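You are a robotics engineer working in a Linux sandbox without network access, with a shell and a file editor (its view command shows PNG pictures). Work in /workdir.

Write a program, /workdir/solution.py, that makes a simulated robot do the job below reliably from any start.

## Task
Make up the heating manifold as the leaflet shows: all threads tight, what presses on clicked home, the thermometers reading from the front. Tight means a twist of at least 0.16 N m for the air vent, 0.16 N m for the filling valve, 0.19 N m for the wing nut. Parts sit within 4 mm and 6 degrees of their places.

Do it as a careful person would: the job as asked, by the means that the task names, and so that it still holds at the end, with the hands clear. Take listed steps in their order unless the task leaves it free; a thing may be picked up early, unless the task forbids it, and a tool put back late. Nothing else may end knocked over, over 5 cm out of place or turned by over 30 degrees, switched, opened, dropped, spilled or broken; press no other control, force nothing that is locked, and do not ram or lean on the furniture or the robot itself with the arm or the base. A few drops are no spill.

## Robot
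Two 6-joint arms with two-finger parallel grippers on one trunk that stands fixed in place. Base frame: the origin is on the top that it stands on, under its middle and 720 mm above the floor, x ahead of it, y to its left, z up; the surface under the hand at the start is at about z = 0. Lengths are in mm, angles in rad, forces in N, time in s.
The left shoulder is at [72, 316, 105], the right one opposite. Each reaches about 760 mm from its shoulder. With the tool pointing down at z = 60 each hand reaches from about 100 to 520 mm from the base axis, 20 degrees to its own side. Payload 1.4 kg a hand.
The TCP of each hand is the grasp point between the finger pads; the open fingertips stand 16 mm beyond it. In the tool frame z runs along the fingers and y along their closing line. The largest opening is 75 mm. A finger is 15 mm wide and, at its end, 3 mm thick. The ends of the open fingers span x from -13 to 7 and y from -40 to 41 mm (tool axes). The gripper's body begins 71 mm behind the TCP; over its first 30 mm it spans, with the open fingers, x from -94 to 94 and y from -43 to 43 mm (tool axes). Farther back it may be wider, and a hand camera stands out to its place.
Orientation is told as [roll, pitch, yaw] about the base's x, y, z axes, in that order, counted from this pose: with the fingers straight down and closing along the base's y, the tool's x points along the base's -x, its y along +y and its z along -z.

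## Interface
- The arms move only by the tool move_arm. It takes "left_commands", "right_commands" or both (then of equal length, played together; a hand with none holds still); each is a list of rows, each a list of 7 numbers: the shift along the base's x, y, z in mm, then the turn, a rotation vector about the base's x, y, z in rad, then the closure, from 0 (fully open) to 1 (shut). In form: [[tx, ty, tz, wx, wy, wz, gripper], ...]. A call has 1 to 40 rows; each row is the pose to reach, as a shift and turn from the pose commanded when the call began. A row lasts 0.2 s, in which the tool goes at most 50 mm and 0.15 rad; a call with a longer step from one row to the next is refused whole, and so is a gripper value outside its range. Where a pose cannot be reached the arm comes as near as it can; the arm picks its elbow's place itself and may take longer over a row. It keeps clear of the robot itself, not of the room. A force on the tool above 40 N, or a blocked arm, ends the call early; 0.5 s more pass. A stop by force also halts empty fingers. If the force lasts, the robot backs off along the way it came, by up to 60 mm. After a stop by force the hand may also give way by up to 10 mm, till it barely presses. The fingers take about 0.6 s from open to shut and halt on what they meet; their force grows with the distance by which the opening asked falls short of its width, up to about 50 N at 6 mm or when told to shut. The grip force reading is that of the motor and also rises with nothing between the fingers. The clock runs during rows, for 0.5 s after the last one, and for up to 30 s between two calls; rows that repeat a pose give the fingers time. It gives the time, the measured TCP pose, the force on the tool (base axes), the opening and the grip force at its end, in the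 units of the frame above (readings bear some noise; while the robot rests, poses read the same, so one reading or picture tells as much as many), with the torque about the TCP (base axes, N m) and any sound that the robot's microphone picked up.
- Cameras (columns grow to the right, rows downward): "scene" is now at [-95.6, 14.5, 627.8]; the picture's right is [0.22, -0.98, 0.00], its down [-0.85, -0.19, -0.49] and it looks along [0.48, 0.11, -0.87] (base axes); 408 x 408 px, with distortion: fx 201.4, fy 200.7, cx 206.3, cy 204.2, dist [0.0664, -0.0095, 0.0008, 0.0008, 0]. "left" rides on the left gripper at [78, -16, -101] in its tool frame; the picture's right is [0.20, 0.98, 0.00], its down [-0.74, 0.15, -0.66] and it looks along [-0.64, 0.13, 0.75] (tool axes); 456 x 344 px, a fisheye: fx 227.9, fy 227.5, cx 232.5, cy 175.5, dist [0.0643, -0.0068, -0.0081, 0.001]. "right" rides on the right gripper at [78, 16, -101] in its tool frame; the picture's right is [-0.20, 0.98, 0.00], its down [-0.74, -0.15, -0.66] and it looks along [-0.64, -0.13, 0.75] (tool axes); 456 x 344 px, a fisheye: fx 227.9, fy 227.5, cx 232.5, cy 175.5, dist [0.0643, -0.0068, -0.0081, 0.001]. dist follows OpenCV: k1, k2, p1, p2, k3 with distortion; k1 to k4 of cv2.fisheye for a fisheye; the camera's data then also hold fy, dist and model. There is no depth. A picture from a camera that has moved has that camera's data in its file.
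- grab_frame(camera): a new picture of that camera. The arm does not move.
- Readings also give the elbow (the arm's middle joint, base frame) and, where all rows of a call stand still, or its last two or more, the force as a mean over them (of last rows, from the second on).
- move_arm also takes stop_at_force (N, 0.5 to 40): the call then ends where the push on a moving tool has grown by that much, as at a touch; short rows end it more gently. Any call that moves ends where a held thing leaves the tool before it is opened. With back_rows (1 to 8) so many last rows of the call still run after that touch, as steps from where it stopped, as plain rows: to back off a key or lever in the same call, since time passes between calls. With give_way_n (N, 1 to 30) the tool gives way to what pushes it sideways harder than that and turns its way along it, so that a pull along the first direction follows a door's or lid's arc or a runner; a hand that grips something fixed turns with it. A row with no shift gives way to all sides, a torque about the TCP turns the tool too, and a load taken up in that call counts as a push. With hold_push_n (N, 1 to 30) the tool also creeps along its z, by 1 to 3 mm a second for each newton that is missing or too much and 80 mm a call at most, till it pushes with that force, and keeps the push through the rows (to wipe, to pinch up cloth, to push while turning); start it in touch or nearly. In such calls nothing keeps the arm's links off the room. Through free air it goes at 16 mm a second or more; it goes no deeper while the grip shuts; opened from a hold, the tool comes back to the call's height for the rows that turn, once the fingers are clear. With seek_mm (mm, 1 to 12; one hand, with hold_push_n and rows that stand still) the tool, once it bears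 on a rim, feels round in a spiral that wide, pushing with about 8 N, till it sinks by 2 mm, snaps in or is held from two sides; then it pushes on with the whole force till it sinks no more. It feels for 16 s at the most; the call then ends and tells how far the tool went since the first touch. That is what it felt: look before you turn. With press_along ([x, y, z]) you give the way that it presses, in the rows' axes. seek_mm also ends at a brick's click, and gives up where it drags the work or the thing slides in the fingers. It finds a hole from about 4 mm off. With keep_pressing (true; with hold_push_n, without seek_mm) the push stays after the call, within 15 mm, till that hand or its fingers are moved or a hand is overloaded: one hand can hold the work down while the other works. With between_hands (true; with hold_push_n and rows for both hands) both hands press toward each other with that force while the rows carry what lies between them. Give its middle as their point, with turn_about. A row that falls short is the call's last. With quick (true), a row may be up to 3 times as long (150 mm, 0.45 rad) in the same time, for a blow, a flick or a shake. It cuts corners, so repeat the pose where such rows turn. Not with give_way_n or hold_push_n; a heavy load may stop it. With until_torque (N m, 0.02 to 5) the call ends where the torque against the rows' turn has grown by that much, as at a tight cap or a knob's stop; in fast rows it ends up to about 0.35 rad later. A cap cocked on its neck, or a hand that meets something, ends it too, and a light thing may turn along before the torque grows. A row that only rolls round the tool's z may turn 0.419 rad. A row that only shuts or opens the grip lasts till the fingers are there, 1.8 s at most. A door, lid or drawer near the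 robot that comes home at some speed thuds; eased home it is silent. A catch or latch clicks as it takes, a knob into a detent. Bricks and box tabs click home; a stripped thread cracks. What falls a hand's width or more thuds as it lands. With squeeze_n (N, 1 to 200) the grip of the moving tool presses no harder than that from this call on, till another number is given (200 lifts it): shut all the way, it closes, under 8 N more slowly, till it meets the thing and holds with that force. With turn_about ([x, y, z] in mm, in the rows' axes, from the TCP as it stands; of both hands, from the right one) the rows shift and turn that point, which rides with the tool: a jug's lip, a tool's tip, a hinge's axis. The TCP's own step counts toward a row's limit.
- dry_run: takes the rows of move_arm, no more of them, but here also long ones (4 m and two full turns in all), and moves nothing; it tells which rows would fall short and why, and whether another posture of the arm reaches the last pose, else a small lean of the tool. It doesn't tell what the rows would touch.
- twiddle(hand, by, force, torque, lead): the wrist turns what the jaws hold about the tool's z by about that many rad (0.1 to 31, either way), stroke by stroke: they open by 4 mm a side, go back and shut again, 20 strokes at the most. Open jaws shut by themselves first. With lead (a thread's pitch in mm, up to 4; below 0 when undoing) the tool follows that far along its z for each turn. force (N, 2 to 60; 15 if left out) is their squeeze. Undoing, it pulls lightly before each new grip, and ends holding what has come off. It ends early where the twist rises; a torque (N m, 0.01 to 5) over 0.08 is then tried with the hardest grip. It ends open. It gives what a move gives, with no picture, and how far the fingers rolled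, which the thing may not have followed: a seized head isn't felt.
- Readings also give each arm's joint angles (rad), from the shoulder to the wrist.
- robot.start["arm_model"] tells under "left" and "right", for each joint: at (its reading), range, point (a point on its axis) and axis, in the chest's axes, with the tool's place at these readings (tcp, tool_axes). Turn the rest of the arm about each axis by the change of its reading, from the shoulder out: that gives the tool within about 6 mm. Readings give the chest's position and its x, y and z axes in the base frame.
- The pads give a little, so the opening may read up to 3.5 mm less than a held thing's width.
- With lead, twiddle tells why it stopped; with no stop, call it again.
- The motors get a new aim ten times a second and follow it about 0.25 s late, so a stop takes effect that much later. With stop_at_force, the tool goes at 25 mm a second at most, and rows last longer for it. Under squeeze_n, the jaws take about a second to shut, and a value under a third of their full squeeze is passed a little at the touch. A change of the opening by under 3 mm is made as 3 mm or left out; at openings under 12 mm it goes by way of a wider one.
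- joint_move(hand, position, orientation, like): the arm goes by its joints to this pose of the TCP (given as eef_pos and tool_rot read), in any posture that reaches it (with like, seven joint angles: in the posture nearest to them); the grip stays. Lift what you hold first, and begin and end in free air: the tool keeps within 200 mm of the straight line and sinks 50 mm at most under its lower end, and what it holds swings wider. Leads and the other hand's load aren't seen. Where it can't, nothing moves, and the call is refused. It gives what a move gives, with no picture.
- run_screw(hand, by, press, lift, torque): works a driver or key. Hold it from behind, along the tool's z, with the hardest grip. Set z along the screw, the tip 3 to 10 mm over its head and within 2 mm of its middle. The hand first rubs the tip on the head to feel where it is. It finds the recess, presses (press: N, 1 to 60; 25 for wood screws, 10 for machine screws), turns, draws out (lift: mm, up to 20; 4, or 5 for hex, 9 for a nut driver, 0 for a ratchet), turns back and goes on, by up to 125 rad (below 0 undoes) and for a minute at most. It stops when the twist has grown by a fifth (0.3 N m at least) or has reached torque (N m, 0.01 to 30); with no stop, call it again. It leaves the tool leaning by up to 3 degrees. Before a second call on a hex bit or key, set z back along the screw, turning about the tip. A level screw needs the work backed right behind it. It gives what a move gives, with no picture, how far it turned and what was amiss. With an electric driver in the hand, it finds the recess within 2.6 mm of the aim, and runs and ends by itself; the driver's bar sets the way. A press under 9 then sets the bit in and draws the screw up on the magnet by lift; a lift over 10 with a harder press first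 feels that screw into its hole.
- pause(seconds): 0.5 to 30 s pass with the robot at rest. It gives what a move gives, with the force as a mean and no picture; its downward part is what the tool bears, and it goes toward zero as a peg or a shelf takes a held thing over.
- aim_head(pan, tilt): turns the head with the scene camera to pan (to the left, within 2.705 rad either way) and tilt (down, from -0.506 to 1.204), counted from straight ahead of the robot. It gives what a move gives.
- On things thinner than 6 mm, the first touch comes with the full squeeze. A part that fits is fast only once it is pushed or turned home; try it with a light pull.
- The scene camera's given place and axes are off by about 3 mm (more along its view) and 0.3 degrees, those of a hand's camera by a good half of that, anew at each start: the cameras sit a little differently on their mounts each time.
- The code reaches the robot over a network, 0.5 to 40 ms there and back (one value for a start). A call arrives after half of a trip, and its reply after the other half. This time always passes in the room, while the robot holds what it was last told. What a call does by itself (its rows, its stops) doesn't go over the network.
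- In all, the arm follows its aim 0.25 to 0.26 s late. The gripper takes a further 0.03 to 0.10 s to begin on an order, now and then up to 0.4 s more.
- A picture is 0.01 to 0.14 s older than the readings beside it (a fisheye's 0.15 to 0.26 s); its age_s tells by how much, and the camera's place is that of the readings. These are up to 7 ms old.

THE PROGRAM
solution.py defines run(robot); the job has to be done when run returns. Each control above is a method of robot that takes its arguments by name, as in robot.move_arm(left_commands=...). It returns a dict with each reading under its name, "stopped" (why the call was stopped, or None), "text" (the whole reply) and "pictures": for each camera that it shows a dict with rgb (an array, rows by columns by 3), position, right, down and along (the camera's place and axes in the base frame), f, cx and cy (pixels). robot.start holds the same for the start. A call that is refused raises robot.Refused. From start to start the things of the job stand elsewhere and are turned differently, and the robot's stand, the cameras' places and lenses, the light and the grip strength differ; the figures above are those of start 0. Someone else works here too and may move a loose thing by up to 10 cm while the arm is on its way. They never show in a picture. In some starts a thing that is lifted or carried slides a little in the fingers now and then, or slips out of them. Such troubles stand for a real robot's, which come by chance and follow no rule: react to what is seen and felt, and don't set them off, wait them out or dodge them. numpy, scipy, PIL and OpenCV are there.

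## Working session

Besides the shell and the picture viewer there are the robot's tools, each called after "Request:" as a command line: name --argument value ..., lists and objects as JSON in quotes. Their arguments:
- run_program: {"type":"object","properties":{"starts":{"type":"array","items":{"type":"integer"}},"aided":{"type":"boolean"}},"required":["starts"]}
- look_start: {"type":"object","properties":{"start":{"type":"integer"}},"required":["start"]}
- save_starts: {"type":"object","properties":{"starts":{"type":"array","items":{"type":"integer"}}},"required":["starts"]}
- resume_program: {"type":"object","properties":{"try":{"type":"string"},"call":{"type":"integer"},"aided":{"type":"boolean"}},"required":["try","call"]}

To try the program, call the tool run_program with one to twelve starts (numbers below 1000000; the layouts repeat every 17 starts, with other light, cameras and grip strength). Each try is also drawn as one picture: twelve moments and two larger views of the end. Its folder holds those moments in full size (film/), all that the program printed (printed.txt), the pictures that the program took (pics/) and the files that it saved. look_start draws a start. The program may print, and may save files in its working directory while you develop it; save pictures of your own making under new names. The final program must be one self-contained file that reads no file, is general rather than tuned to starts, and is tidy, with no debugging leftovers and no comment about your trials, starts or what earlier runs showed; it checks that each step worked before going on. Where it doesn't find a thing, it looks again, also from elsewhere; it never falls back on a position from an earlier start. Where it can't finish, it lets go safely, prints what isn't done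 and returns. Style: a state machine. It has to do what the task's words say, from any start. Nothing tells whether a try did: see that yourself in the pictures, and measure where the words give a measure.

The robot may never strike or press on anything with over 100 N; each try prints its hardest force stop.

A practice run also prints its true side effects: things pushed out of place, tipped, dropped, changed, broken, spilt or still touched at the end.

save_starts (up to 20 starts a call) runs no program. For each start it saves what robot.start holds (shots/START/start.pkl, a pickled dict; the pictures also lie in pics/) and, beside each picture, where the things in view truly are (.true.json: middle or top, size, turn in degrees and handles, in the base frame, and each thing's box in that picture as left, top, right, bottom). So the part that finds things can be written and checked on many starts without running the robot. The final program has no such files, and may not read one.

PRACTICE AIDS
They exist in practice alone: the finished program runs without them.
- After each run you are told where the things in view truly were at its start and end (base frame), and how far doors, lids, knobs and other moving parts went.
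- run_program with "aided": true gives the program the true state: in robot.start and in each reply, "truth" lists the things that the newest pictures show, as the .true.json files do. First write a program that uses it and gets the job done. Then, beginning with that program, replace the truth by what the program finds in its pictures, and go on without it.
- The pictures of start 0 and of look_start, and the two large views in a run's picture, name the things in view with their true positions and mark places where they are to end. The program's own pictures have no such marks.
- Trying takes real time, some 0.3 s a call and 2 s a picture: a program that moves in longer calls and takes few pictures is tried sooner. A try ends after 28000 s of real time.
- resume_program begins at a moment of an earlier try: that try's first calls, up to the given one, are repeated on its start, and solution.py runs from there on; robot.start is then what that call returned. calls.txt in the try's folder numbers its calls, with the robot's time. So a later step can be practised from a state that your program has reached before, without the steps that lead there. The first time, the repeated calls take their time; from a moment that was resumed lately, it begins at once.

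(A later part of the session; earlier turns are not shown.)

```bash
cd /workdir; cat src/j_hands.py src/l_job.py
```

```text
# ------------------------------------------------------------------------------------- handling parts

PAD = np.array([0.0, 0.0, 8.0])
GRASP_SLACK = np.array([1.8, 1.8, 2, 0.06, 0.06, 0.05])
WIDE_SPANS, NARROW_SPANS = (14, 9, 6, 4, 2.5, 2), (6, 4, 2.5, 2)


def dial_upright(part, picture, T):
    """The pose T of a part; that of a thermometer is turned to suit its dial, if the picture shows that clearly."""
    if not part.kind.dial:
        return T
    turned, clarity = dial_heading(picture, T)
    log('   dial', clarity, 'turn', difference(turned, T)[5])
    part.dial_read |= clarity > 0.45
    return turned if clarity > 0.45 else T


class Handling(Bench):
    """Taking parts up and setting them down, guided by the hand's camera."""

    def remeasure(self, part, picture, spans, reaches=()):
        """Fits a part anew where it is thought to lie, or else within one of these reaches of that.

        Says whether it is there, or may be, being hidden.
        """
        kind, bodies = part.kind, self.room.bodies(part)
        others = picture.hand + in_camera(picture, bodies)

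        def quality(found):
            return found.fit.support * colour_share(picture, kind, found.fit.pose, others)[0] * (found.fit.count > 14)

        best = first = max((Sweep(picture, None).measure(kind, part.pose @ turn, others, spans) for turn in kind.mix_ups), key=quality)
        hidden = colour_share(picture, kind, inverse(picture.pose) @ part.pose, others)[1] < 0.45
        for reach, enough in zip(reaches, (0.3, 0.3) if len(kind.rests) == 1 else (0.7, 0.3)):
            if quality(best) < enough and not hidden:
                rivals = Sweep(picture, bodies).parts(kind, lambda p: np.linalg.norm((p - part.middle)[:, :2], axis=1) < reach,
                                                      bodies, 3, self.room.floor(part.middle), 2 + reach / 50)
                best = max([best] + rivals, key=lambda f: quality(f) * math.sqrt(f.fit.count) * (1.15 if f is first else 1))
        log('   remeasure', kind.name, 'q', quality(best), 'first', quality(first), 'hidden', hidden, 'n', best.fit.count, 'moved', difference(best.pose, part.pose))
        if quality(best) < 0.3:
            return hidden
        part.pose, part.picture, part.merit = dial_upright(part, picture, best.pose), None, max(part.merit, quality(best))
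        if not kind.round and part.rest is not kind.rests[0]:
            level = part.settled(part.middle + EZ)
            part.pose = shift(*(part.middle - apply(level, kind.middle))) @ level
        return True

    def locate(self, part, picture):
        """Measures a part and its loose neighbours in a picture from close by; says whether it may be there."""
        for other in self.room.loose():
            if other is not part and length(other.middle - part.middle) < 110:
                self.remeasure(other, picture, (9, 6, 4, 2.5, 2))
        return self.remeasure(part, picture, WIDE_SPANS, (35, 140) if part.place is None else ())

    def forget(self, part, near):
        """Gives up a part that is not where it was thought to be; it is to be sought near this point."""
        self.room.parts.remove(part)
        self.trail = near
        if part.place is not None:
            part.place.part, part.place = None, None

    def lose(self, arm):
        """Looks below the hand for the load that has slipped out of it."""
        part, arm.load = arm.load, None
        self.forget(part, arm.tool()[:3, 3] * (1, 1, 0))
        arm.back_off(25, part.kind.widths[0] + 22)
        self.take_in(arm.look(), [part.kind])
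        log('   LOST', part.kind.name, self.trail, [(p.middle.round(), round(p.merit, 2)) for p in self.room.loose(part.kind)])

    def take_hold(self, move):
        """Closes the fingers on the move's part."""
        arm, part, kind = move.arm, move.part, move.part.kind
        grasps, width = kind.grasps[kind.family == kind.family[move.number]], kind.widths[move.number]
        planned = part.pose @ kind.grasps[move.number]

        def nearest_grasp():
            grip = min(grasps, key=lambda G: length((part.pose @ G - planned)[:3, :3]))
            if kind.round or part.rest is kind.rests[0]:
                return grip
            tips = apply(part.pose @ grip, hand_balls(arm.hand, round(width))[:, :3])[:, 2].min() - self.room.floor(part.middle)
            return grip @ shift(z=np.clip(tips + 0.2, 0, 4))

        self.hover(arm, planned, HOVER, move.opening)
        if not self.locate(part, arm.look()) and not self.room.doubted(part):
            self.room.phantoms.append(part)
            self.forget(part, part.middle)
            raise Trouble(f'the {kind.name} is not where it was')
        goal = part.pose @ nearest_grasp()
        if length(difference(goal, planned) / np.repeat([16, 0.3], 3)) > 1:
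            raise Trouble(f'the {kind.name} lies otherwise than thought')
        arm.approach(goal, PAD, GRASP_SLACK, 7)
        self.remeasure(part, arm.look(), NARROW_SPANS)
        grip = nearest_grasp()
        goal = part.pose @ grip
        miss = arm.steer(goal, PAD, GRASP_SLACK)
        above = arm.lower(apply(goal, PAD)[2], PAD)
        off = difference(inverse(arm.tool()) @ goal, np.eye(4))
        if above > 6:
            log('  blocked', kind.name, 'above', above, 'F', arm.push)
            part.failures.append((arm.hand, goal))
            self.planner.barred.append((arm, arm.joints(goal)))
            arm.rise(HOVER - min(above, 25))
            raise Trouble(f'the hand does not get down to the {kind.name}')
        arm.grip(0)
        log('  grip', kind.name, 'above', above, 'off', off, 'width', arm.width, 'of', width, 'loose', kind.loose[move.number], 'F', arm.push)
        arm.firm = not kind.loose[move.number]
        if not (width - 6 if arm.firm else 4) < arm.width < width + 4:
            part.failures.append((arm.hand, goal))
            empty = arm.width < 4
            arm.grip(move.opening)
            arm.rise(HOVER)
            if empty and part.merit < 0.35 or len(part.failures) > 3:
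                self.room.phantoms.append(part)
                self.forget(part, part.middle)
            raise Trouble(f'the fingers did not close on the {kind.name} as they should')
        part.picture, part.views = None, []
        arm.load, arm.held = part, shift(off[0], 0, off[2]) @ spin(EY, off[4]) @ inverse(grip)

    def measure_hold(self, arm, picture, doubting=False):
        """Measures how a firmly held load sits in the fingers; unless it is on its seat, it may have slid far."""
        if arm.width < 3:
            raise Slipped(f'the {arm.load.kind.name} has slipped out of the fingers')
        if not arm.firm:
            return
        kind, to_camera = arm.load.kind, inverse(arm.mount)
        others = picture.hand + in_camera(picture, self.room.bodies())

        def fitted(T, give, spans):
            lever = apply(to_camera, PAD) - T[:3, 3]
            prior = information([give, 0.5, give, 0.012, give / 35, 0.012], to_camera[:3, :3], lever)
            twist = np.r_[0, 0, 0, T[:3, 2]] * 0.1 * (kind.joint == 'screw' and not kind.round)
            return fit_edges(picture, kind.shape, T, np.linalg.inv(np.linalg.inv(prior) + np.outer(twist, twist)), others, spans=spans)

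        fit = first = fitted(to_camera @ arm.held, 1.5, (10, 7, 4, 2.5, 2))
        if doubting or fit.support < 0.65 and arm.load.place is None:
            slides = [shift(x, 0, z) @ shift(*PAD) @ spin(EY, turn) @ shift(*-PAD)
                      for turn in (0, -0.3, 0.3) for x in (0, -8, 8) for z in (-6, 0, 7, 14)]
            fits = sorted((fitted(to_camera @ slide @ arm.held, 6, (14, 9, 5)) for slide in slides), key=lambda f: -f.count)
            fits = [fit] + [fitted(f.pose, 3, (7, 4, 2.5, 2)) for f in fits[:6]]
            fit = max(fits, key=lambda f: f.count * (1.5 - 0.3 * doubting if f is first else 1) * (f.support > 0.45 or f is first))
        log('   hold', kind.name, 'sup', fit.support, 'first', first.support, 'n', fit.count, 'moved', difference(arm.mount @ fit.pose, arm.held), 'w', arm.width)
        if fit.support > 0.42:
            arm.held = arm.mount @ inverse(picture.pose) @ dial_upright(arm.load, picture, picture.pose @ fit.pose)

    def carry(self, arm, targets, final, height):
        """Takes the load to this height over the best of the targets, and gives the number of that."""
        for _ in range(4):
            k, _ = self.planner.placing(arm, arm.load, targets, inverse(arm.held), arm.width, final, 60)
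            if k is None:
                break
            try:
                self.hover(arm, targets[k] @ inverse(arm.held), height)
                return k
            except NoWay:
                continue
        raise NoWay(f'there is no room to set the {arm.load.kind.name} down')

    @staticmethod
    def let_go(arm, T):
        """Opens the fingers on a part that rests at T, and leaves it."""
        arm.load.pose, arm.load = T, None
        arm.grip(arm.width + 16)
        arm.rise(HOVER)

    @staticmethod
    def landed(arm, poses):
        """These poses of the load, lowered till it, or else a finger, meets the bench."""
        balls = hand_balls(arm.hand, round(arm.width + 12))
        fingers = apply(inverse(arm.held), balls[balls[:, 2] > -2, :3])
        lowest = np.minimum(apply(poses, arm.load.shape.corners)[..., 2].min(1), apply(poses, fingers)[..., 2].min(1) + 1)
        return np.array([shift(z=-z) @ T for z, T in zip(lowest, poses)])

    def lay_down(self, arm, stops):
        """Sets the load down on the bench in one of these poses, or near one."""
        part, random = arm.load, self.planner.random
        slack = np.array([4, 4, 2, 0.03, 0.03, min(0.1, 8 / part.kind.size.max())])
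        stops = self.landed(arm, stops)
        try:
            k = self.carry(arm, stops, False, 30)
        except NoWay:
            steps = random.uniform(-1, 1, (60, 6)) * (12, 12, 0, 0, 0, 0.15)
            stops = np.array([nudged(stops[random.integers(len(stops))], step) for step in steps])
            stops = stops[self.planner.margins(part, stops) > 4]
            k = self.carry(arm, stops, False, 30)
        self.measure_hold(arm, arm.look())
        stop, point = self.landed(arm, stops[k:k + 1])[0], apply(arm.held, part.kind.middle)
        goal = stop @ inverse(arm.held)
        arm.approach(goal, point, slack, 8)
        miss = arm.steer(goal, point, slack)
        above = arm.lower(apply(goal, point)[2] - 2, point)
        log('  set down', part.kind.name, 'miss', miss, 'above', above, 'F', arm.push, 'lean', angle_between(stop[:3, 2], EZ))
        part.pose, part.failures = arm.tool() @ arm.held, []
        self.let_go(arm, part.settled(part.middle + EZ))
        self.locate(part, arm.look())


# --------------------------------------------------------------------------------------------- the job

MOST_TRIES, MOST_SETBACKS = 14, 150


class Job(Joining):
    """The state machine. Each state is a method that gives the next one; any Trouble leads to recover.

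    survey -> clear -> choose -> pick -> offer -> fasten -> check -> choose ... -> finish
    A part that is in the way, or can't be fitted as it lies, goes by set_down; one that is not found is sought in search.
    """

    def __init__(self, robot):
        super().__init__(robot)
        self.places = leaflet_places()
        self.place = self.move = self.trouble = None
        self.setbacks, self.in_a_row, self.shifts, self.searched = 0, 0, 0, set()

    def run(self, state=None):
        state = state or self.survey
        while state is not None:
            try:
                log('STATE', state.__name__)
                state = state()
            except (Trouble, self.robot.Refused) as trouble:
                say('trouble:', trouble)
                log('TROUBLE', trouble)
                self.trouble, self.setbacks, self.in_a_row = trouble, self.setbacks + 1, self.in_a_row + 1
                state = self.recover if self.setbacks < MOST_SETBACKS and self.in_a_row < 8 else self.finish

    def survey(self):
        self.take_stock()
        return self.clear

    def clear(self):
        """Moves parts away from where the bars will overhang the plate."""
        room = self.room
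        for part in room.loose() * (not room.mounted()):
            margin = 8 if 'bar' in part.kind.name or part.kind is self.places[0].kind else 32
            if part.merit > 0.2 and self.shifts < 10 and room.from_bars(apply(part.pose, part.kind.hull)).min() < margin:
                self.place = next(place for place in self.places if place.kind is part.kind)
                self.move, self.shifts = self.planner.plan(part, self.place.pose(room.plate), 1), self.shifts + 1
                log('CLEAR', part.kind.name, part.middle, self.move and self.move.cost)
                if self.move is not None:
                    return self.pick
        return self.choose

    def choose(self):
        """Takes up the leaflet's next step and plans the next move for it."""
        room = self.room
        place = next((place for place in self.places if not place.done and place.tries < MOST_TRIES), None)
        if place is None or place.base is not None and not place.base.done:
            return self.finish
        if place is not self.place:
            self.planner.barred = []
        self.place, self.in_a_row = place, 0
        place.tries += 1
        parts = [place.part] if place.part else sorted(room.loose(place.kind), key=lambda part: -part.merit)
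        parts = [part for part in parts if part.merit > 0.2] or parts[:place.kind in self.searched]
        self.move = None
        for part in sorted(parts, key=lambda part: length(part.middle - room.plate.pose[:3, 3]) - 400 * min(part.merit, 0.5)):
            move = self.planner.plan(part, place.pose(room.plate))
            if move is not None and (self.move is None or move.cost < self.move.cost):
                self.move = move
            if self.move is not None and self.move.cost < REGRASP_COST + 2:
                break
        if self.move is not None:
            m = self.move
            log('PLAN', place.label, m.part.middle, 'merit', m.part.merit, m.arm.hand, 'cost', m.cost, 'final', m.stops is None, 'tilt', angle_between((m.part.pose @ m.part.kind.grasps[m.number])[:3, 2], -EZ))
            return self.pick
        log('NO PLAN', place.label, [part.middle for part in parts])
        self.planner.barred = []
        self.places.sort(key=lambda other: (other.step, other is place))
        for part in parts:
            if part.place is None:
                self.forget(part, part.middle)
        return self.search

    def search(self):
        self.look_for(self.place.kind, self.trail)
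        self.searched.add(self.place.kind)
        self.place.tries += 2 * (not self.room.loose(self.place.kind))
        return self.choose

    def pick(self):
        arm, part = self.move.arm, self.move.part
        self.take_hold(self.move)
        self.in_a_row = 0
        if part.place is not None:
            arm.heard = ''
            self.sight_seat(arm, self.place)
            return self.fasten
        arm.rise(HOVER)
        self.measure_hold(arm, arm.look())
        return self.offer if self.move.stops is None else self.set_down

    def set_down(self):
        self.lay_down(self.move.arm, self.move.stops)
        return self.clear

    def offer(self):
        self.put_on(self.move.arm, self.place)
        self.place.part, self.move.part.place = self.move.part, self.place
        return self.fasten

    def fasten(self):
        arm, place = self.move.arm, self.place
        if place.kind.joint == 'lay':
            place.fast = True
        else:
            place.fast = self.press_home(arm, place) if place.kind.joint == 'press' else self.screw_home(arm, place)
        self.let_go(arm, self.left_at(arm))
        return self.check

    def left_at(self, arm):
        """Where the load stands on its place."""
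        place = self.place
        turn = heading((inverse(place.seen) @ arm.tool() @ arm.held)[:3, 0]) * (place.kind.joint == 'screw')
        height = np.clip(self.above(arm, place), 0, place.kind.lodged) * (not place.fast)
        return shift(z=height) @ place.pose(self.room.plate) @ place.turn @ spin(EZ, turn)

    def check(self):
        """Looks at the part that has just been left on the manifold, and decides whether the step is done."""
        place, part = self.place, self.place.part
        seat = place.pose(self.room.plate) @ place.turn
        T = self.measure_seated(part, self.move.arm.look())
        if T is not None and place.kind.joint == 'lay':
            place.fast = length(T[:3, 3]) < 4.5 and length(difference(T, np.eye(4))[3:]) < 0.1
        elif T is not None:
            place.fast &= length(T[:2, 3]) < 8 and angle_between(T[:3, 2], EZ) < 0.2
        if place.fast:
            place.done = True
            if T is not None and not place.kind.round:
                part.pose = seat @ shift(*T[:2, 3] * ('bar' in place.label)) @ spin(EZ, heading(T[:3, 0]))
            say('done:', place.label)
            log('DONE', place.label)
        elif T is None:
            self.forget(part, part.middle)
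        else:
            part.pose = seat @ T
            if place.kind.joint == 'lay' or T[2, 3] > place.kind.lodged + 2:
                part.place = place.part = None
            place.tries += 2
        return self.choose

    def recover(self):
        """Frees the arms after a setback, and goes on from what the hand then holds."""
        for arm in self.arms:
            part, place, empty = arm.load, self.place, isinstance(self.trouble, Slipped) or arm.width < 3
            if part is not None and place.seen is not None and self.move.stops is None:
                dropped_on = empty and length(self.offset(arm, place)[:2]) < 12
                if dropped_on or part.place is not None and self.above(arm, place) < place.kind.lodged + 2:
                    place.part, part.place, place.fast = part, place, arm.snapped()
                    part.pose, arm.load = self.left_at(arm), None
                else:
                    part.place = place.part = None
            if arm.load is None and place is not None and place.part is not None and arm is self.move.arm and not place.done:
                arm.back_off(HOVER, max(arm.opening, place.kind.widths[0] + 16))
                return self.check
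            if arm.load is not None and empty:
                self.lose(arm)
            elif arm.adrift:
                arm.back_off(30, 0 if arm.load else max(arm.opening, arm.width + 16))
        if not self.calibrated:
            return self.survey
        if isinstance(self.trouble, Unseen):
            self.planner.barred.append((self.move.arm, self.move.arm.q))
            self.find_manifold()
        if self.move is None or self.move.arm.load is None:
            if isinstance(self.trouble, NoWay):
                self.place.tries -= 0.75
            return self.clear
        if self.move.stops is None and self.in_a_row < 2 and not isinstance(self.trouble, NoWay):
            return self.offer
        self.move.stops = self.refuges(self.move.part)
        return self.set_down

    def refuges(self, part):
        """Poses on the bench in which the load would lie as it did when it was taken up."""
        T = part.settled(part.middle + EZ)
        stops = self.planner.stations(part, [shift(*-T[:2, 3]) @ T])[0][0]
        if self.in_a_row > 3:
            self.planner.barred = []
        return np.r_[stops, T[None]] if self.room.from_bars(T[:3, 3]) > 40 else stops

    def finish(self):
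        """Takes the hands clear, with nothing in them, and says what is not done."""
        for arm in self.arms:
            try:
                if arm.load is not None and arm.load.place is None:
                    self.lay_down(arm, self.refuges(arm.load))
                elif arm.load is not None or arm.adrift:
                    arm.load = None
                    arm.back_off(HOVER, arm.width + 16)
                self.park(arm)
            except (Trouble, self.robot.Refused) as trouble:
                say('trouble:', trouble)
        undone = [place.label for place in self.places if not place.done]
        say('not done: ' + ', '.join(undone) if undone else 'the manifold is made up')


def run(robot):
    Job(robot).run()
```

```bash
cd /workdir; cat src/k_join.py
```

```text
# -------------------------------------------------------------------------------------- joining parts

STROKE = np.array([spin(EZ, -0.1 * k) for k in range(45)])
STRAINED, TIGHT = 0.36, 0.6
TRIAL_SPOTS = ((0, 0), (0, 0), (0.8, 0), (-0.8, 0), (0, 0.8), (0, -0.8), (0, 0), (1.6, 0), (-1.6, 0), (0.7, 0.9), (-0.7, -0.9), (0, 0))


def upright(T):
    return shift(*T[:3, 3]) @ spin(EZ, heading(T[:3, 0]))


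class Joining(Handling):
    """Fitting parts to the manifold."""

    def __init__(self, robot):
        super().__init__(robot)
        self.built = None, None

    def manifold(self):
        """The shape of the plate with all that sits on it."""
        plate, mounted = self.room.plate, self.room.mounted()
        key = [part.pose.tobytes() for part in mounted]
        if key != self.built[0]:
            self.built = key, Shape([solid for body in [plate] + mounted
                                     for solid in moved(body.shape.solids, inverse(plate.pose) @ body.pose)], 4)
        return self.built[1]

    def shift_manifold(self, T):
        """Takes note that the plate lies at T."""
        step = shift(z=-T[2, 3]) @ upright(T) @ inverse(self.room.plate.pose)
        log('   SHIFT', difference(step @ self.room.plate.pose, self.room.plate.pose))
        for body in [self.room.plate] + self.room.mounted():
            body.pose = step @ body.pose

    def find_manifold(self):
        """Looks with the head's camera whether the plate has been moved."""
        for arm in self.arms:
            self.park(arm)
        covered = any(part.kind.name == 'blue bar' for part in self.room.mounted())
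        key = (-BAR_X, 140, BAR_Z + BLOCK_TOP) if covered else (-BAR_X, 60, PLATE_TOP)
        found = self.find_fixture(self.head_sweep(0.0, []), self.manifold(), key, BLUE, [15, 15, 2, 0.005, 0.005, 0.1],
                                  (5, 3, 2, 1.5), 0.55)
        if found is not None and length(difference(found.pose, self.room.plate.pose) / np.repeat([8, 0.04], 3)) > 1:
            self.shift_manifold(found.pose)

    def sight_place(self, picture, place):
        """Where the picture shows this place to be, in the frame of the arm's readings; None if it can't be made out."""
        room, arm = self.room, picture.arm
        hand = picture.hand + ([] if arm.load is None else [(arm.load.shape, inverse(arm.mount) @ arm.held)])
        others = hand + in_camera(picture, [body for body in room.bodies(room.plate) if body.place is None])
        T = inverse(picture.pose) @ room.plate.pose
        starts = [T] + [T @ shift(*step) for step in np.vstack([np.eye(3), -np.eye(3)]) * 7]
        prior = information([5] * 3 + [0.015] * 3, lever=-T[:3, 3])
        fit = fit_widely(picture, self.manifold(), starts, prior, others, WIDE_SPANS, T, 0.7)
        off = difference(picture.pose @ fit.pose, room.plate.pose)
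        log('   manifold sup', fit.support, 'n', fit.count, 'off', off)
        if fit.support < 0.45 or fit.count < 60:
            return None
        if fit.support > 0.6 and fit.count > 150 and (length(off[:2]) > 6 or abs(off[5]) > 0.025):
            self.shift_manifold(picture.pose @ fit.pose)
        if place.base is None:
            return picture.pose @ fit.pose @ place.local
        bar = place.base.part
        T = fit.pose @ inverse(room.plate.pose) @ bar.pose
        around = hand + [(body.shape, T @ inverse(bar.pose) @ body.pose) for body in room.bodies(bar)]
        prior = information([1.5, 1.5, 0.4, 0.002, 0.01, 0.006], T[:3, :3])
        fit = fit_edges(picture, bar.shape, T, prior, around, spans=(4, 2.5, 2))
        log('   base sup', fit.support, 'n', fit.count, 'off', difference(inverse(T) @ fit.pose, np.eye(4)))
        return picture.pose @ (fit.pose if fit.support > 0.5 else T) @ place.local

    def sight_seat(self, arm, place, doubting=False):
        """Takes a picture and measures the load and its seat in it."""
        picture = arm.look()
        self.measure_hold(arm, picture, doubting)
        seen = self.sight_place(picture, place)
        if seen is None and place.seen is None:
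            raise Unseen('the manifold cannot be made out')
        place.seen = place.seen if seen is None else seen @ place.turn
        place.sight = unit((place.seen - picture.pose)[:3, 3] * (1, 1, 0))
        log('   SEEN', difference(arm.tool() @ arm.held, place.seen), 'h', self.above(arm, place), 'view', heading(place.sight))

    @staticmethod
    def offset(arm, place):
        return (arm.tool() @ arm.held - place.seen)[:3, 3]

    def above(self, arm, place):
        """How far the load is above its seat, if it is right over it; what is seen too far off is also seen too low."""
        return self.offset(arm, place) @ (EZ + 0.75 * place.sight)

    def lodged(self, arm, place):
        """Whether the load was last seen to have entered its seat, rather than resting on the rim."""
        kind, offset = place.kind, self.offset(arm, place)
        return (length(offset[:2]) < (5.5 if kind.weight > 1 else 9) and self.above(arm, place) < kind.lodged
                and offset[2] < kind.lodged + 2.7)

    def put_on(self, arm, place):
        """Brings the load over its seat and lowers it on; where it lands on the rim, it is rubbed in or aimed anew.

        The height at which it rests on the rim tells how far the camera misjudges its distance.
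        """
        kind, place.seen, beyond = place.kind, None, place.kind.beyond
        place.turn = kind.turns[self.carry(arm, place.pose(self.room.plate) @ kind.turns, True, kind.entry + 22)]
        slack = np.array([0.5, 0.5, 2, 0.025, 0.025, 0.5 if len(kind.turns) > 2 else 0.012 if kind.dial else 0.008])

        def over_rim(along=0.0, across=0.0):
            aside = (beyond + along) * place.sight + across * np.cross(EZ, place.sight)
            return shift(*aside[:2], kind.entry - 1) @ place.seen @ inverse(arm.held)

        def enters():
            foot = arm.held[:3, 3]
            if kind.entry < 10.5 or arm.lower(place.seen[2, 3] + kind.entry - 9, foot) < 4:
                arm.lower(place.seen[2, 3] - 2, foot)
            log('  lowered', difference(arm.tool() @ arm.held, place.seen), 'F', arm.push)
            self.sight_seat(arm, place)
            return self.lodged(arm, place) or kind.joint == 'press' and arm.snapped()

        self.sight_seat(arm, place)
        arm.approach(over_rim(), arm.held[:3, 3], slack, 9)
        for attempt, spot in enumerate(TRIAL_SPOTS[:None if kind.joint == 'screw' else 6]):
            for look in range(3):
                self.sight_seat(arm, place, attempt % 3 == 2 and look == 0)
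                start = arm.correction(over_rim(*spot), arm.held[:3, 3], slack)[1]
                miss = arm.steer(over_rim(*spot), arm.held[:3, 3], slack)
                log('  steered', miss, 'from', start, 'beyond', beyond)
                if length(miss[:2]) < 1.2 and length(start[:2]) < 4:
                    break
            arm.heard = ''
            if enters():
                return
            offset = self.offset(arm, place)
            if abs(offset[2] - kind.entry) < 3.5 and len(kind.rests) > 1:
                beyond += (np.clip(0.75 * (kind.entry - offset[2]), -2, 2.4) - beyond) / 2
            miss = beyond * place.sight - offset
            if length(miss[:2]) < 5 and kind.joint != 'screw':
                arm.scrub(arm.held[:3, 3], 2.0 + 0.3 * attempt, 0.015 * (len(kind.turns) < 3 and not kind.dial), heading(miss))
                if enters():
                    return
            arm.rise(max(kind.entry + 9 - self.offset(arm, place)[2], 6))
            arm.anchor()
        raise Trouble(f'the {kind.name} does not go onto its place')

    def press_home(self, arm, place):
        """Presses the load till it snaps; says whether it is home."""
        for most in (28, 32, 35):
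            if arm.snapped():
                break
            arm.bear_down(arm.held[:3, 3], most)
            self.sight_seat(arm, place)
            if not (arm.snapped() or self.lodged(arm, place)):
                place.part.place = place.part = None
                raise Trouble(f'the {place.kind.name} sits on the rim')
        return arm.snapped()

    def strokes(self, arm, T, grips):
        """For a part at T and each grasp: the postures of a clockwise stroke, and how many of them can be reached."""
        q = arm.joints((T @ STROKE)[None] @ grips[:, None])
        smooth = np.abs(np.diff(q, axis=1, prepend=q[:, :1])).max(2) < 0.4
        return q, np.cumprod((leeway(q) > 0.06) & (q[..., 2] > 0.5) & smooth, 1).sum(1)

    def clear_part(self, arm, part, q, opening):
        """How many of these postures, from the first on, leave the hand clear of all but the part."""
        return int(np.cumprod(self.room.clearance(arm, q, opening, part) > 1.5).sum())

    def stroke(self, arm, T, push, pace):
        """Turns the load, which stands at T, clockwise as far as the wrist goes, pace at a time, or till it is tight.

        Gives the angle, and whether it has come tight.
        """
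        grip = inverse(T) @ arm.tool()
        (q,), (count,) = self.strokes(arm, T, grip[None])
        limit, point = 0.1 * (self.clear_part(arm, arm.load, q[:count], arm.width) - 1), apply(inverse(grip), 10 * EZ)
        angle, strained, rec = 0.0, 0, []
        while angle < limit and strained < 4 and not (strained > 1 and arm.twist > TIGHT):
            end = min(limit, angle + (0.04 if strained else pace))
            tools = np.array([T @ spin(EZ, -a) @ grip for a in np.linspace(angle, end, math.ceil((end - angle) / 0.11) + 1)])
            q = arm.joints(tools)
            ways = np.tanh(np.diff(q, axis=0) / (0.04 * (end - angle) / (len(q) - 1)))
            arm.send([arm.aim_for(p, way) + arm.lead(p, -push * EZ, point) for p, way in zip(q[1:], ways)], rest=1)
            angle, lag = end, difference(arm.tool(), tools[-1])[5]
            strained = strained + 1 if arm.twist > STRAINED or lag > 0.06 else 0
            rec.append('%d/%d' % (lag * 1000, arm.twist * 100))
        log('   stroke', angle, 'of', limit, 'lag/M', ' '.join(rec), 'w', arm.width, arm.heard)
        tight = strained > 3 or strained > 1 and arm.twist > TIGHT
        arm.send([arm.aim_for(arm.q, 0)], rest=2)
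        return angle, tight

    def wind_back(self, arm, T):
        """Lets go of the load, which stands at T, turns the hand back and takes hold of it again."""
        part, kind, old = arm.load, arm.load.kind, inverse(T) @ arm.tool()
        usable = np.nonzero(~kind.loose & (kind.grasps[:, 2, 2] < -0.85))[0]
        grips, opening = kind.grasps[usable], min(kind.size[:2].max() + 24, OPEN)
        q, count = self.strokes(arm, T, grips)
        merit = (np.minimum(count, 38) - 30 * (1 + grips[:, 2, 2]) - 8 * np.ptp(q[:, :25, :3], axis=1).sum(1)
                 - 14 * (kind.widths[usable] < kind.widths[0]) - 50 * (count < 5))
        for k in np.argsort(-merit)[:12]:
            back = (heading(grips[k][:3, 1]) - heading(old[:3, 1]) + 0.8) % (2 * pi) - 0.8
            rest = difference(spin(EZ, -back) @ grips[k], old)
            path = arm.joints(np.array([shift(z=min(8, 60 * t)) @ T @ spin(EZ, t * back) @ nudged(old, t * rest)
                                        for t in np.linspace(0, 1, 14)[1:]]))
            if leeway(path).min() > 0 and self.clear_part(arm, part, np.r_[path, q[k, :1]], opening) > len(path):
                break
        else:
            raise Trouble(f'there is no room to turn the {kind.name}')
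        arm.load, part.pose = None, T
        arm.grip(opening)
        arm.follow(path)
        arm.anchor()
        arm.steer(T @ grips[k], PAD, GRASP_SLACK, 4)
        arm.lower(apply(T @ grips[k], PAD)[2], PAD)
        arm.grip(0)
        log('   regrip back %.2f tilt %.2f' % (back, math.acos(-grips[k][2, 2])), difference(arm.tool(), T @ grips[k]), 'w', arm.width)
        if abs(arm.width - kind.widths[usable[k]] + 1) > 5:
            raise Trouble(f'the fingers did not close on the {kind.name} as they should')
        arm.load, arm.held = part, inverse(arm.tool()) @ T

    def screw_home(self, arm, place):
        """Turns the load, stroke by stroke, till it is tight; says whether it is."""
        def standing():
            T = upright(arm.tool() @ arm.held)
            return shift(*(place.seen - T)[:2, 3]) @ T

        total, low = 0.0, 0.0
        for number in range(40):
            height = self.above(arm, place)
            pace = 0.7 if height > 4 and number else 0.3 if place.kind.round else 0.2
            angle, tight = self.stroke(arm, standing(), 6 if number < 2 else 2, pace)
            self.sight_seat(arm, place)
            if number == 0 and not self.lodged(arm, place):
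                place.part.place = place.part = None
                raise Trouble(f'the {place.kind.name} sits on the rim')
            total, low = total + angle, low + angle * (height < 2)
            log('   turned', total, 'above', self.above(arm, place), 'tight', tight)
            if tight and self.above(arm, place) < 3 or low > 25:
                return tight
            self.wind_back(arm, standing())
        return False

    def measure_seated(self, part, picture):
        """How a part that has been left on the manifold lies, relative to its place; None if it isn't made out there."""
        room, place = self.room, part.place
        seen = self.sight_place(picture, place)
        seen = inverse(picture.pose) @ (place.seen if seen is None else seen @ place.turn)
        to_camera = seen @ inverse(place.pose(room.plate) @ place.turn)
        others = picture.hand + [(body.shape, to_camera @ body.pose) for body in room.bodies(part)]
        starts = [to_camera @ shift(z=z) @ part.pose for z in (0, 4, place.kind.entry)]
        fit = max((fit_widely(picture, part.shape, [T @ turn for T in starts], information([3, 3, 3, 0.05, 0.05, 0.05]), others,
                              (8, 5, 3, 2, 2), favour=1.6) for turn in part.kind.mix_ups), key=lambda fit: fit.count)
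        T = inverse(picture.pose @ seen) @ dial_upright(part, picture, picture.pose @ fit.pose)
        log('   seated', part.kind.name, 'sup', fit.support, 'n', fit.count, 'off', difference(place.turn @ T, place.turn))
        return T if fit.support > 0.4 and fit.count > 10 else None
```

```bash
cd /workdir; cat src/i_bench.py; cat dev/st.sh dev/mk.sh dev/logger.py
```

```text
# ------------------------------------------------------------------------------------ looking about

BARS, CONVINCING = ('red bar', 'blue bar'), 0.45


class Bench:
    """Getting to know the bench: where the plate, the leaflet and the parts are, and how the arms' readings err."""

    def __init__(self, robot):
        self.robot = robot
        self.arms = [Arm(robot, hand) for hand in SIDE]
        self.room = Room(self.arms)
        self.planner, self.calibration = Planner(self.room), Calibration(self.arms)
        self.plate = Shape(plate_solids(), 4)
        self.sample, self.calibrated, self.trail = {}, False, -500 * EX

    def travel(self, arm, goal, opening=None, beyond=()):
        """Takes the arm to a posture by a clear path."""
        for other in self.arms:
            if other is not arm and np.abs(other.q - PARKED).max() > 0.2:
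                self.park(other)
        self.come_free(arm)
        width = max(arm.opening if opening is None else opening, arm.width * bool(arm.load))
        path = self.planner.route(arm, goal, width, beyond)
        if path is None:
            raise NoWay(f'the {arm.hand} arm has no clear way')
        arm.follow(path, opening)
        arm.anchor()

    def come_free(self, arm):
        """Lifts the hand out from between things."""
        if arm.adrift:
            arm.anchor()
        for _ in range(2):
            if self.room.clearance(arm, arm.q[None], arm.width, load=load_points(arm))[0] < 2 and arm.tool()[2, 3] < 200:
                arm.rise(22)

    def hover(self, arm, T, height, opening=None):
        """Takes the tool to this height over T; a place that can't be come at is barred from further plans."""
        q = arm.joints(T)
        try:
            self.travel(arm, arm.raised(q, [height])[0], opening, [q])
        except Trouble:
            self.planner.barred.append((arm, q))
            raise

    def park(self, arm):
        self.come_free(arm)
        path = self.planner.route(arm, PARKED, arm.width)
        arm.follow(path or self.way_up(arm) + [PARKED], rest=0)

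    @staticmethod
    def way_up(arm):
        """A way straight up and back from wherever the arm is, to above everything."""
        path = list(column(arm, arm.tool(), [40, 90]))
        return path + [np.r_[path[-1][0], PARKED[1:5], path[-1][5]]]

    def clear_the_view(self):
        for arm in self.arms:
            arm.anchor()
            arm.follow(self.way_up(arm) + [PARKED], OPEN, rest=0)

    def head_sweep(self, pan, bodies):
        self.robot.aim_head(pan=pan, tilt=1.0)
        self.robot.pause(seconds=0.5)
        return Sweep(Picture(self.robot.grab_frame(camera='scene')['pictures']['scene']), bodies)

    def find_fixture(self, sweep, shape, key, colour, spread, spans, support=0.7):
        camera, yaws = inverse(sweep.picture.pose), np.arange(-0.4, 0.41, 0.05)
        guesses = sweep.guesses(shape.skin(600), np.eye(4), key, colour, yaws, self.room.on_bench, 8, 4, 30)
        fits = [fit_edges(sweep.picture, shape, camera @ T, information(spread, camera[:3, :3]), spans=spans) for T in guesses]
        fit = max(fits, key=lambda fit: fit.support * fit.count, default=None)
        if fit is None or fit.support < support:
            return None
        T = sweep.picture.pose @ fit.pose
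        return Body(shape, shift(*T[:2, 3]) @ spin(EZ, heading(T[:3, 0])))

    def find_fixtures(self):
        """Finds the plate, the leaflet and the bars with the head's camera."""
        room = self.room
        for pan in (0.0, 0.5, -0.5, 0.25, -0.25):
            sweep = self.head_sweep(pan, room.bodies())
            room.plate = room.plate or self.find_fixture(sweep, self.plate, (-BAR_X, 60, PLATE_TOP), BLUE,
                                                         [15, 15, 2, 0.005, 0.005, 0.1], (5, 3, 2, 1.5))
            room.leaflet = room.leaflet or self.find_fixture(sweep, LEAFLET, (10, 0, 17), WHITE,
                                                             [25, 25, 2, 0.005, 0.02, 0.1], (10, 7, 5, 3, 2))
            if room.plate and room.leaflet:
                sweep.hide(in_camera(sweep.picture, room.bodies()))
                for kind in self.missing(BARS, 0.2):
                    room.add(sweep.parts(kind, room.on_bench, room.bodies(), 2)[:1])
                if not self.missing(BARS, 0.2):
                    return
        if not (room.plate and room.leaflet):
            raise Trouble('the plate or the leaflet is not to be seen')

    def missing(self, names=KINDS, merit=0.35):
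        return [KINDS[name] for name in names
                if sum(part.kind.name == name and part.merit > merit for part in self.room.parts) < KINDS[name].count]

    def tour(self, arm, postures):
        """Pictures from these postures, taken in a short round; those that can't be reached are left out."""
        postures = list(postures)
        while postures:
            k = int(np.argmin([(np.abs(q - arm.q) * (2.5, 2, 2, 1, 1, 1)).max() for q in postures]))
            try:
                self.travel(arm, postures.pop(k), OPEN)
            except Trouble:
                continue
            yield arm.look()

    def free_views(self, arm, postures):
        return self.room.clearance(arm, postures, OPEN) > 18

    def calibrate(self, arm):
        """Looks at the plate from several sides and fits the error of the arm's readings to what is seen."""
        room, pictures, found = self.room, [], 0
        self.sample[arm] = arm.look()
        points = apply(room.plate.pose, [(x, y, PLATE_TOP) for x in (-70, 0, 70) for y in (-110, 0, 110)])
        postures, sight = self.planner.viewpoints(arm, self.sample[arm], points)
        postures = postures[np.argsort(-sight.sum(1))[:160]]
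        weights = np.array([2, 2, 2, 1, 1, 0.7])
        for picture in self.tour(arm, spread_out(postures[self.free_views(arm, postures)] * weights, 7) / weights):
            pictures.append(picture)
            found += self.sight_plate(picture, wide=found < 3)
        if found < 3:
            raise Trouble(f'the {arm.hand} camera does not make out the plate')
        arm.find_mount(pictures)
        self.recalibrate()
        return pictures

    def sight_plate(self, picture, wide):
        """Adds a sighting of the plate to the calibration; wide allows for a camera pose that is still rough."""
        room = self.room
        picture.update()
        T = inverse(picture.pose) @ room.plate.pose
        starts = [spin(axis, 0.06) @ T for axis in (EX, -EX, EY, -EY)] * wide + [T]
        others = picture.hand + in_camera(picture, room.bodies(room.plate)) * (not wide)
        fits = [fit_edges(picture, self.plate, S, information([20] * 3 + [0.1] * 3), others, anchor=T,
                          spans=(20, 14, 10, 6, 4, 2.5, 2)) for S in starts]
        fit = max(fits, key=lambda fit: fit.count)
        if fit.support < 0.7 or fit.count < 120:
            return False
        self.calibration.sightings.append((picture, fit))
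        self.recalibrate()
        return True

    def recalibrate(self):
        """Refits the arms' errors to all that they have seen before the work began, and moves the parts to suit."""
        if not self.calibrated:
            self.calibration.landmarks = [(apply(part.rest, part.kind.middle)[2], part.views)
                                          for part in self.room.parts if len(part.views) > 1]
            self.calibration.solve(self.room.plate.pose)
        for part in self.room.parts:
            if part.picture is not None and part.picture.arm is not None:
                part.picture.update()
                part.pose = part.picture.pose @ part.fit.pose
                part.pose = part.settled(part.picture.pose[:3, 3], self.room.floor(part.middle))

    def cells(self, on_plate=False):
        """A grid of points over the part of the bench on which loose parts may lie, or over the plate."""
        p = np.array([(x, y, 15.0) for x in range(90, 760, 40) for y in range(-700, 701, 40)])
        near = self.room.plate.shape.distance(apply(inverse(self.room.plate.pose), p)) < 12
        return p[self.room.on_bench(p) & (near == on_plate)]

    def scan(self, arm, points, most=9):
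        """Pictures of those of the points that are on the arm's side, from as few postures as will do."""
        points = points[points[:, 1] * SIDE[arm.hand] < 30]
        if not len(points):
            return
        postures, sight = self.planner.viewpoints(arm, self.sample[arm], points)
        sight *= self.planner.random.uniform(0.8, 1, (len(sight), 1))
        chosen, seen = [], np.zeros(len(points))
        while len(chosen) < most:
            gain = np.maximum(sight - seen, 0).sum(1)
            k = int(np.argmax(gain))
            if gain[k] < max(0.3, 0.012 * len(points)):
                break
            if self.free_views(arm, postures[k:k + 1])[0]:
                chosen.append(postures[k])
                seen = np.maximum(seen, np.minimum(1.4 * sight[k], 1))
            sight[k] = 0
        yield from self.tour(arm, chosen)

    def take_in(self, picture, kinds, on_plate=False):
        """Adds the parts of these kinds that the picture shows to what is known.

        Once the bench has been surveyed, only what no convincing part accounts for is searched. What is seen near the
        trail of a lost part gets the benefit of the doubt.
        """
        picture.update()
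        room, eye = self.room, picture.pose[:3, 3]
        fixed = [body for body in room.bodies() if body.kind not in kinds or body.place is not None
                 or self.calibrated and body.merit > CONVINCING]
        sweep = Sweep(picture, [body for body in fixed if not (on_plate and body is room.plate)])
        for kind in kinds:
            found = sweep.parts(kind, lambda p: room.on_bench(p) & (np.linalg.norm(p - eye, axis=1) < 450), fixed,
                                kind.count + 1 + 4 * self.calibrated, PLATE_TOP * on_plate)
            for part in found:
                part.merit += 0.2 * ramp(-length((part.middle - self.trail)[:2]), -150, -60) * (part.merit < CONVINCING)
            room.add(found)
            sure = [part for part in found if part.merit > CONVINCING and part in room.parts]
            fixed = fixed + sure
            sweep.hide(in_camera(picture, sure))
        self.recalibrate()

    def take_stock(self):
        """Finds everything on the bench, and looks again for what is missing."""
        kinds, pictures = list(KINDS.values()), []
        self.clear_the_view()
        self.find_fixtures()
        for arm in self.arms:
            for picture in itertools.chain(self.calibrate(arm), self.scan(arm, self.cells())):
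                self.take_in(picture, kinds)
                pictures.append(picture)
        self.calibrated = True
        for picture in pictures:
            self.take_in(picture, self.missing(merit=0.62))
        for arm in 2 * self.arms[::-1]:
            self.room.keep_best()
            log('missing', [kind.name for kind in self.missing()])
            self.seek(arm, self.cells(), self.missing(), lambda: not self.missing())
        self.room.keep_best()

    def seek(self, arm, points, kinds, enough, on_plate=False):
        """Looks over these points for parts of these kinds, till enough are found."""
        for picture in () if enough() else self.scan(arm, points):
            self.take_in(picture, kinds, on_plate)
            if enough():
                return

    def look_for(self, kind, near):
        """Seeks a loose part: first round the point near, then all over the bench, and last on the plate."""
        def found():
            return any(part.merit > 0.33 for part in self.room.loose(kind))

        cells = self.cells()
        arms = sorted(self.arms, key=lambda arm: length(arm_base(arm.hand) - near))
        for points, on_plate in ((cells[np.linalg.norm(cells - near, axis=1) < 170], False), (cells, False),
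                                 (self.cells(True), True)):
            for arm in arms:
                self.seek(arm, points, [kind], found, on_plate)
        self.room.keep_best()
#!/bin/bash
# st.sh RUN ST 'from-regex' 'to-regex' : short story of a stretch of a run
f=$(printf "../runs/%03d_start%d/log.txt" $1 $2)
awk -v a="$3" -v z="$4" '$0~a{on=1} on&&$0~z{exit} on' $f | grep -E "PLAN|TROUBLE|grip |blocked|set down|LOST|seated|DONE|turned|CLEAR|SHIFT|remeasure ${K:-XX}|${X:-XXX}" | sed -E 's/ +/ /g; s/ off \[[^]]*\]//; s/ miss \[[^]]*\]//; s/loose False//; s/\(stopped in row.*left the tool.*/SLIP/; s/np.float64//g; s/(cost [0-9]+\.[0-9])[0-9]*/\1/; s/ hidden False//; s/array//g' | cut -c1-${W:-130}
#!/bin/bash
# usage: mk.sh [extra dev files appended]
cd /workdir; cat src/*.py "$@" > solution.py


# ---- development logging
import pickle, time, io, base64, zlib, traceback
np.set_printoptions(precision=3, suppress=True, linewidth=200)
_LOG = open('log.txt', 'w'); _PICS = []; _T0 = time.time(); _ROB = {}
def _fmt(x):
    if isinstance(x, (list, tuple)) and len(x) and all(isinstance(v, (int, float)) for v in x): x = np.array(x, float)
    if isinstance(x, np.ndarray) and x.ndim == 1:
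        if len(x) == 6 and np.abs(x[:3]).max() > 0.2: return '[%.1f %.1f %.1f|%.3f %.3f %.3f]' % tuple(x)
        return '[' + ' '.join('%.3g' % round(v, 3) for v in x) + ']'
    return '%.3g' % round(x, 3) if isinstance(x, float) else str(x)
def log(*a):
    _LOG.write('%4.0f %3d ' % (_ROB.get('t', 0), _ROB.get('n', 0)) + ' '.join(map(_fmt, a)) + '\n'); _LOG.flush()
class Spy:
    def __init__(s, r): s._r = r; s.start = r.start; s.Refused = r.Refused; s.f = open('calls.pkl', 'wb')
    def __getattr__(s, k):
        def call(**kw):
            o = getattr(s._r, k)(**kw); _ROB['n'] = _ROB.get('n', 0) + 1; _ROB['t'] = o.get('t', _ROB.get('t', 0))
            if k == 'grab_frame': _ROB['pic'] = o['pictures'][kw['camera']]
            else:
                pickle.dump((_ROB['n'], k, kw, {a: b for a, b in o.items() if a != 'pictures'}), s.f); s.f.flush()
                odd = [l for l in o['text'].split('\n') if l and not l.startswith(('t:', 'left_', 'right_', 'chest', 'head pan', 'left joints allow', 'right joints allow', 'every row', 'stops so far'))]
                if odd: log('    !', k, ' / '.join(odd)[:400])
            return o
        return call
_look = Arm.look; _PF = open('pics.pkl', 'wb')
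def look(self):
    p = _look(self); d = dict(_ROB['pic']); d['rgb'] = cv2.imencode('.jpg', d['rgb'][..., ::-1], [cv2.IMWRITE_JPEG_QUALITY, 97, cv2.IMWRITE_JPEG_SAMPLING_FACTOR, cv2.IMWRITE_JPEG_SAMPLING_FACTOR_444])[1]
    pickle.dump(dict(n=_ROB['n'], data=d, pose=p.pose, mount=self.mount, width=self.width, hand=self.hand, q=self.slackened(), held=self.held, load=self.load and self.load.kind.name, state=_ROB['dump']() if 'dump' in _ROB else None), _PF); _PF.flush()
    return p
Arm.look = look
def dump(b):
    r = b.room
    return dict(plate=r.plate and r.plate.pose, leaflet=r.leaflet and r.leaflet.pose, parts=[(p.kind.name, p.pose, p.merit, p.place and p.place.label, any(p is a.load for a in b.arms)) for p in r.parts],
                arms=[(a.error, a.mount, a.sense, a.q) for a in b.arms], place=b.place and b.place.label)
def checkpoint(b):
    class P(pickle.Pickler):
        def persistent_id(s, o):
            if isinstance(o, type) and globals().get(o.__name__) is o: return ('g', o.__name__)
            if isinstance(o, Kind): return ('k', o.name)
            if isinstance(o, Spy): return ('r', 0)
            if isinstance(o, Planner): return ('p', 0)
            if isinstance(o, Shape):
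                if o is LEAFLET: return ('g', 'LEAFLET')
                for k in KINDS.values():
                    if k.shape is o: return ('s', k.name)
            if isinstance(o, np.ndarray) and o.ndim == 3 and o.size > 1e5: return ('z', o.shape)
    f = io.BytesIO(); P(f).dump((b, _ROB['n'])); open('ck_%04d.bin' % _ROB['n'], 'wb').write(zlib.compress(f.getvalue())); log('checkpoint', _ROB['n'])
def restore(robot, blob):
    class U(pickle.Unpickler):
        def persistent_load(s, i):
            t, v = i
            return globals()[v] if t == 'g' else KINDS[v] if t == 'k' else KINDS[v].shape if t == 's' else robot if t == 'r' else np.broadcast_to(np.float32(0), v) if t == 'z' else None
    b, _ROB['n'] = U(io.BytesIO(zlib.decompress(base64.b64decode(blob)))).load(); b.planner = Planner(b.room); _ROB['dump'] = lambda: dump(b)
    return b
CK = None
def SKIP(b): return ()
_choose, _survey = Job.choose, Job.survey
def survey(b):
    s = _survey(b); pickle.dump(dump(b), open('state.pkl', 'wb'))
    log('SURVEYED', ' '.join('%s(%d,%d)%.2f' % (p.kind.name.split()[-1][:5], *p.middle[:2], p.merit) for p in b.room.parts))
    skip = SKIP(b); log('SKIP', skip); b.ck = -1
    for p in b.places:
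        if any(w in p.label for w in skip): p.tries = 1000
    return s
def choose(b):
    n = sum(p.done for p in b.places)
    if n != getattr(b, 'ck', -1): b.ck = n; b.built = None, None; checkpoint(b)
    return _choose(b)
Job.choose, Job.survey = choose, survey
def run(robot):
    b = restore(Spy(robot), CK) if CK else Job(Spy(robot)); _ROB['dump'] = lambda: dump(b); state = b.choose if CK else None
    for _ in range(6):
        try: b.run(state); break
        except Exception:
            log('EXCEPTION', traceback.format_exc()); b.trouble = None; b.in_a_row += 2; state = b.recover
            if b.place: b.place.tries += 7
    log('END', [p.label for p in b.places if not p.done and p.tries < 1000], 'setbacks', b.setbacks, 'cpu', time.process_time(), 'rss', __import__('resource').getrusage(0).ru_maxrss // 1024)
```

```bash
cd /workdir/dev; echo "--44"; grep -E "SURVEYED" ../runs/019_start44/log.txt | cut -c1-600; X="NO PLAN" W=150 ./st.sh 19 44 SURVEYED 'DONE blue bar' | head -30; grep -c "NO PLAN" ../runs/019_start44/log.txt; grep "NO PLAN" ../runs/019_start44/log.txt | head -3 | cut -c1-150; for s in 34 35 36 37 38 39 41 42 43 44 46 48; do echo $s $(grep END ../runs/019_start$s/log.txt | cut -c1-250); done
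```

```text
--44
 353 199 SURVEYED bar(201,217)0.44 bar(258,-375)0.55 unit(426,281)0.92 clamp(495,-410)0.96 clamp(170,-385)0.70 actua(364,-393)0.94 actua(563,-341)0.90 actua(393,-489)0.88 actua(348,-627)0.70 therm(496,93)0.86 therm(416,81)0.77 vent(570,99)0.58 valve(497,266)0.72 meter(390,155)0.96 meter(360,327)0.95 meter(334,61)0.93 meter(343,140)0.91 nut(543,-477)0.87 nut(666,-569)0.67
 353 199 CLEAR red thermometer [496 93.5 13.1] 4.853448
 366 206 TROUBLE the red thermometer lies otherwise than thought
 366 206 CLEAR red thermometer [499 97.2 15.7] 4.8591704
 380 215 grip red thermometer above -0.417 width 38.6 of 40  F 0.03
 397 225 set down red thermometer above 4.76 F 8.56 lean 0
 400 228 CLEAR blue thermometer [419 82.6 15] 4.548496
 413 237 grip blue thermometer above 0.901 width 39.1 of 40  F -0.04
 425 246 set down blue thermometer above 2.06 F 2.71 lean 0
 428 249 CLEAR flow meter [333 62.8 27.8] 4.5055575
 441 257 grip flow meter above -1.33 width 26.5 of 28  F -0.07
 451 265 set down flow meter above 0.834 F 1.29 lean 0
 454 268 PLAN control unit [426 281 16.5] merit 0.922 left cost 5.4 final False tilt 0
 467 277 grip control unit above -2.42 width 43.5 of 44  F -0.23
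 480 286 set down control unit above 2.31 F 0.32 lean 0
 484 289 PLAN control unit [150 -126 16.6] merit 0.989 right cost 0.4 final True tilt 0.002
 508 302 grip control unit above 0.265 width 44.2 of 44  F 0.21
 546 329 seated control unit sup 0.988 n 199
 546 329 DONE control unit
 546 329 PLAN red bar [205 216 27.6] merit 0.534 right cost 8.8 final False tilt 0.396
 563 339 grip red bar above 0.098 width 35.9 of 36  F 0.52
 579 348 set down red bar above 7.07 F -5.16 lean 0
 582 351 PLAN red bar [227 185 28.2] merit 0.807 right cost 8.7 final False tilt 0.394
 593 360 grip red bar above -0.291 width 35.9 of 36  F 1.23
 606 370 set down red bar above 3.73 F -5.85 lean 0
 610 373 PLAN red bar [228 178 27.8] merit 0.807 right cost 8.7 final False tilt 0.397
 620 382 grip red bar above -0.844 width 35.9 of 36  F -0.14
 632 391 set down red bar above 4.98 F -5.33 lean 0
 635 394 PLAN red bar [231 176 28.1] merit 0.807 right cost 8.7 final False tilt 0.396
 645 402 grip red bar above 0.597 width 35.9 of 36  F 0
 657 411 set down red bar above 6.19 F -5.79 lean 0
5
2667 1785 NO PLAN left wing nut []
2855 1900 NO PLAN left wing nut [array([712.241, 358.761,   8.464])]
3024 2007 NO PLAN left wing nut [array([318.532, -27.211,  15.225])]
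34 4004 2579 END [] setbacks 7 cpu 567 rss 331
35 5609 3433 END ['left wing nut'] setbacks 23 cpu 975 rss 319
36 5212 3336 END ['blue thermometer', 'air vent'] setbacks 32 cpu 812 rss 299
37 4575 2609 END ['left wing nut'] setbacks 19 cpu 1.11e+03 rss 322
38 3264 2048 END [] setbacks 4 cpu 497 rss 328
39 13575 7648 END ['right clamp', 'right wing nut', 'red thermometer', 'air vent'] setbacks 46 cpu 3.26e+03 rss 300
41 3686 2312 END [] setbacks 7 cpu 578 rss 333
42 4028 2437 END [] setbacks 11 cpu 837 rss 323
43 3372 2176 END ['left wing nut'] setbacks 12 cpu 445 rss 304
44 3596 2365 END ['red bar', 'left wing nut', 'flow meter 1', 'flow meter 2', 'flow meter 3', 'flow meter 4', 'actuator 1', 'actuator 2', 'actuator 3', 'actuator 4', 'red thermometer', 'blue thermometer', 'filling valve', 'air vent'] setbacks 9 cpu 690
46 3455 2316 END ['left clamp', 'left wing nut'] setbacks 8 cpu 483 rss 283
48 4577 2883 END ['right clamp', 'right wing nut', 'left wing nut'] setbacks 27 cpu 714 rss 290
```

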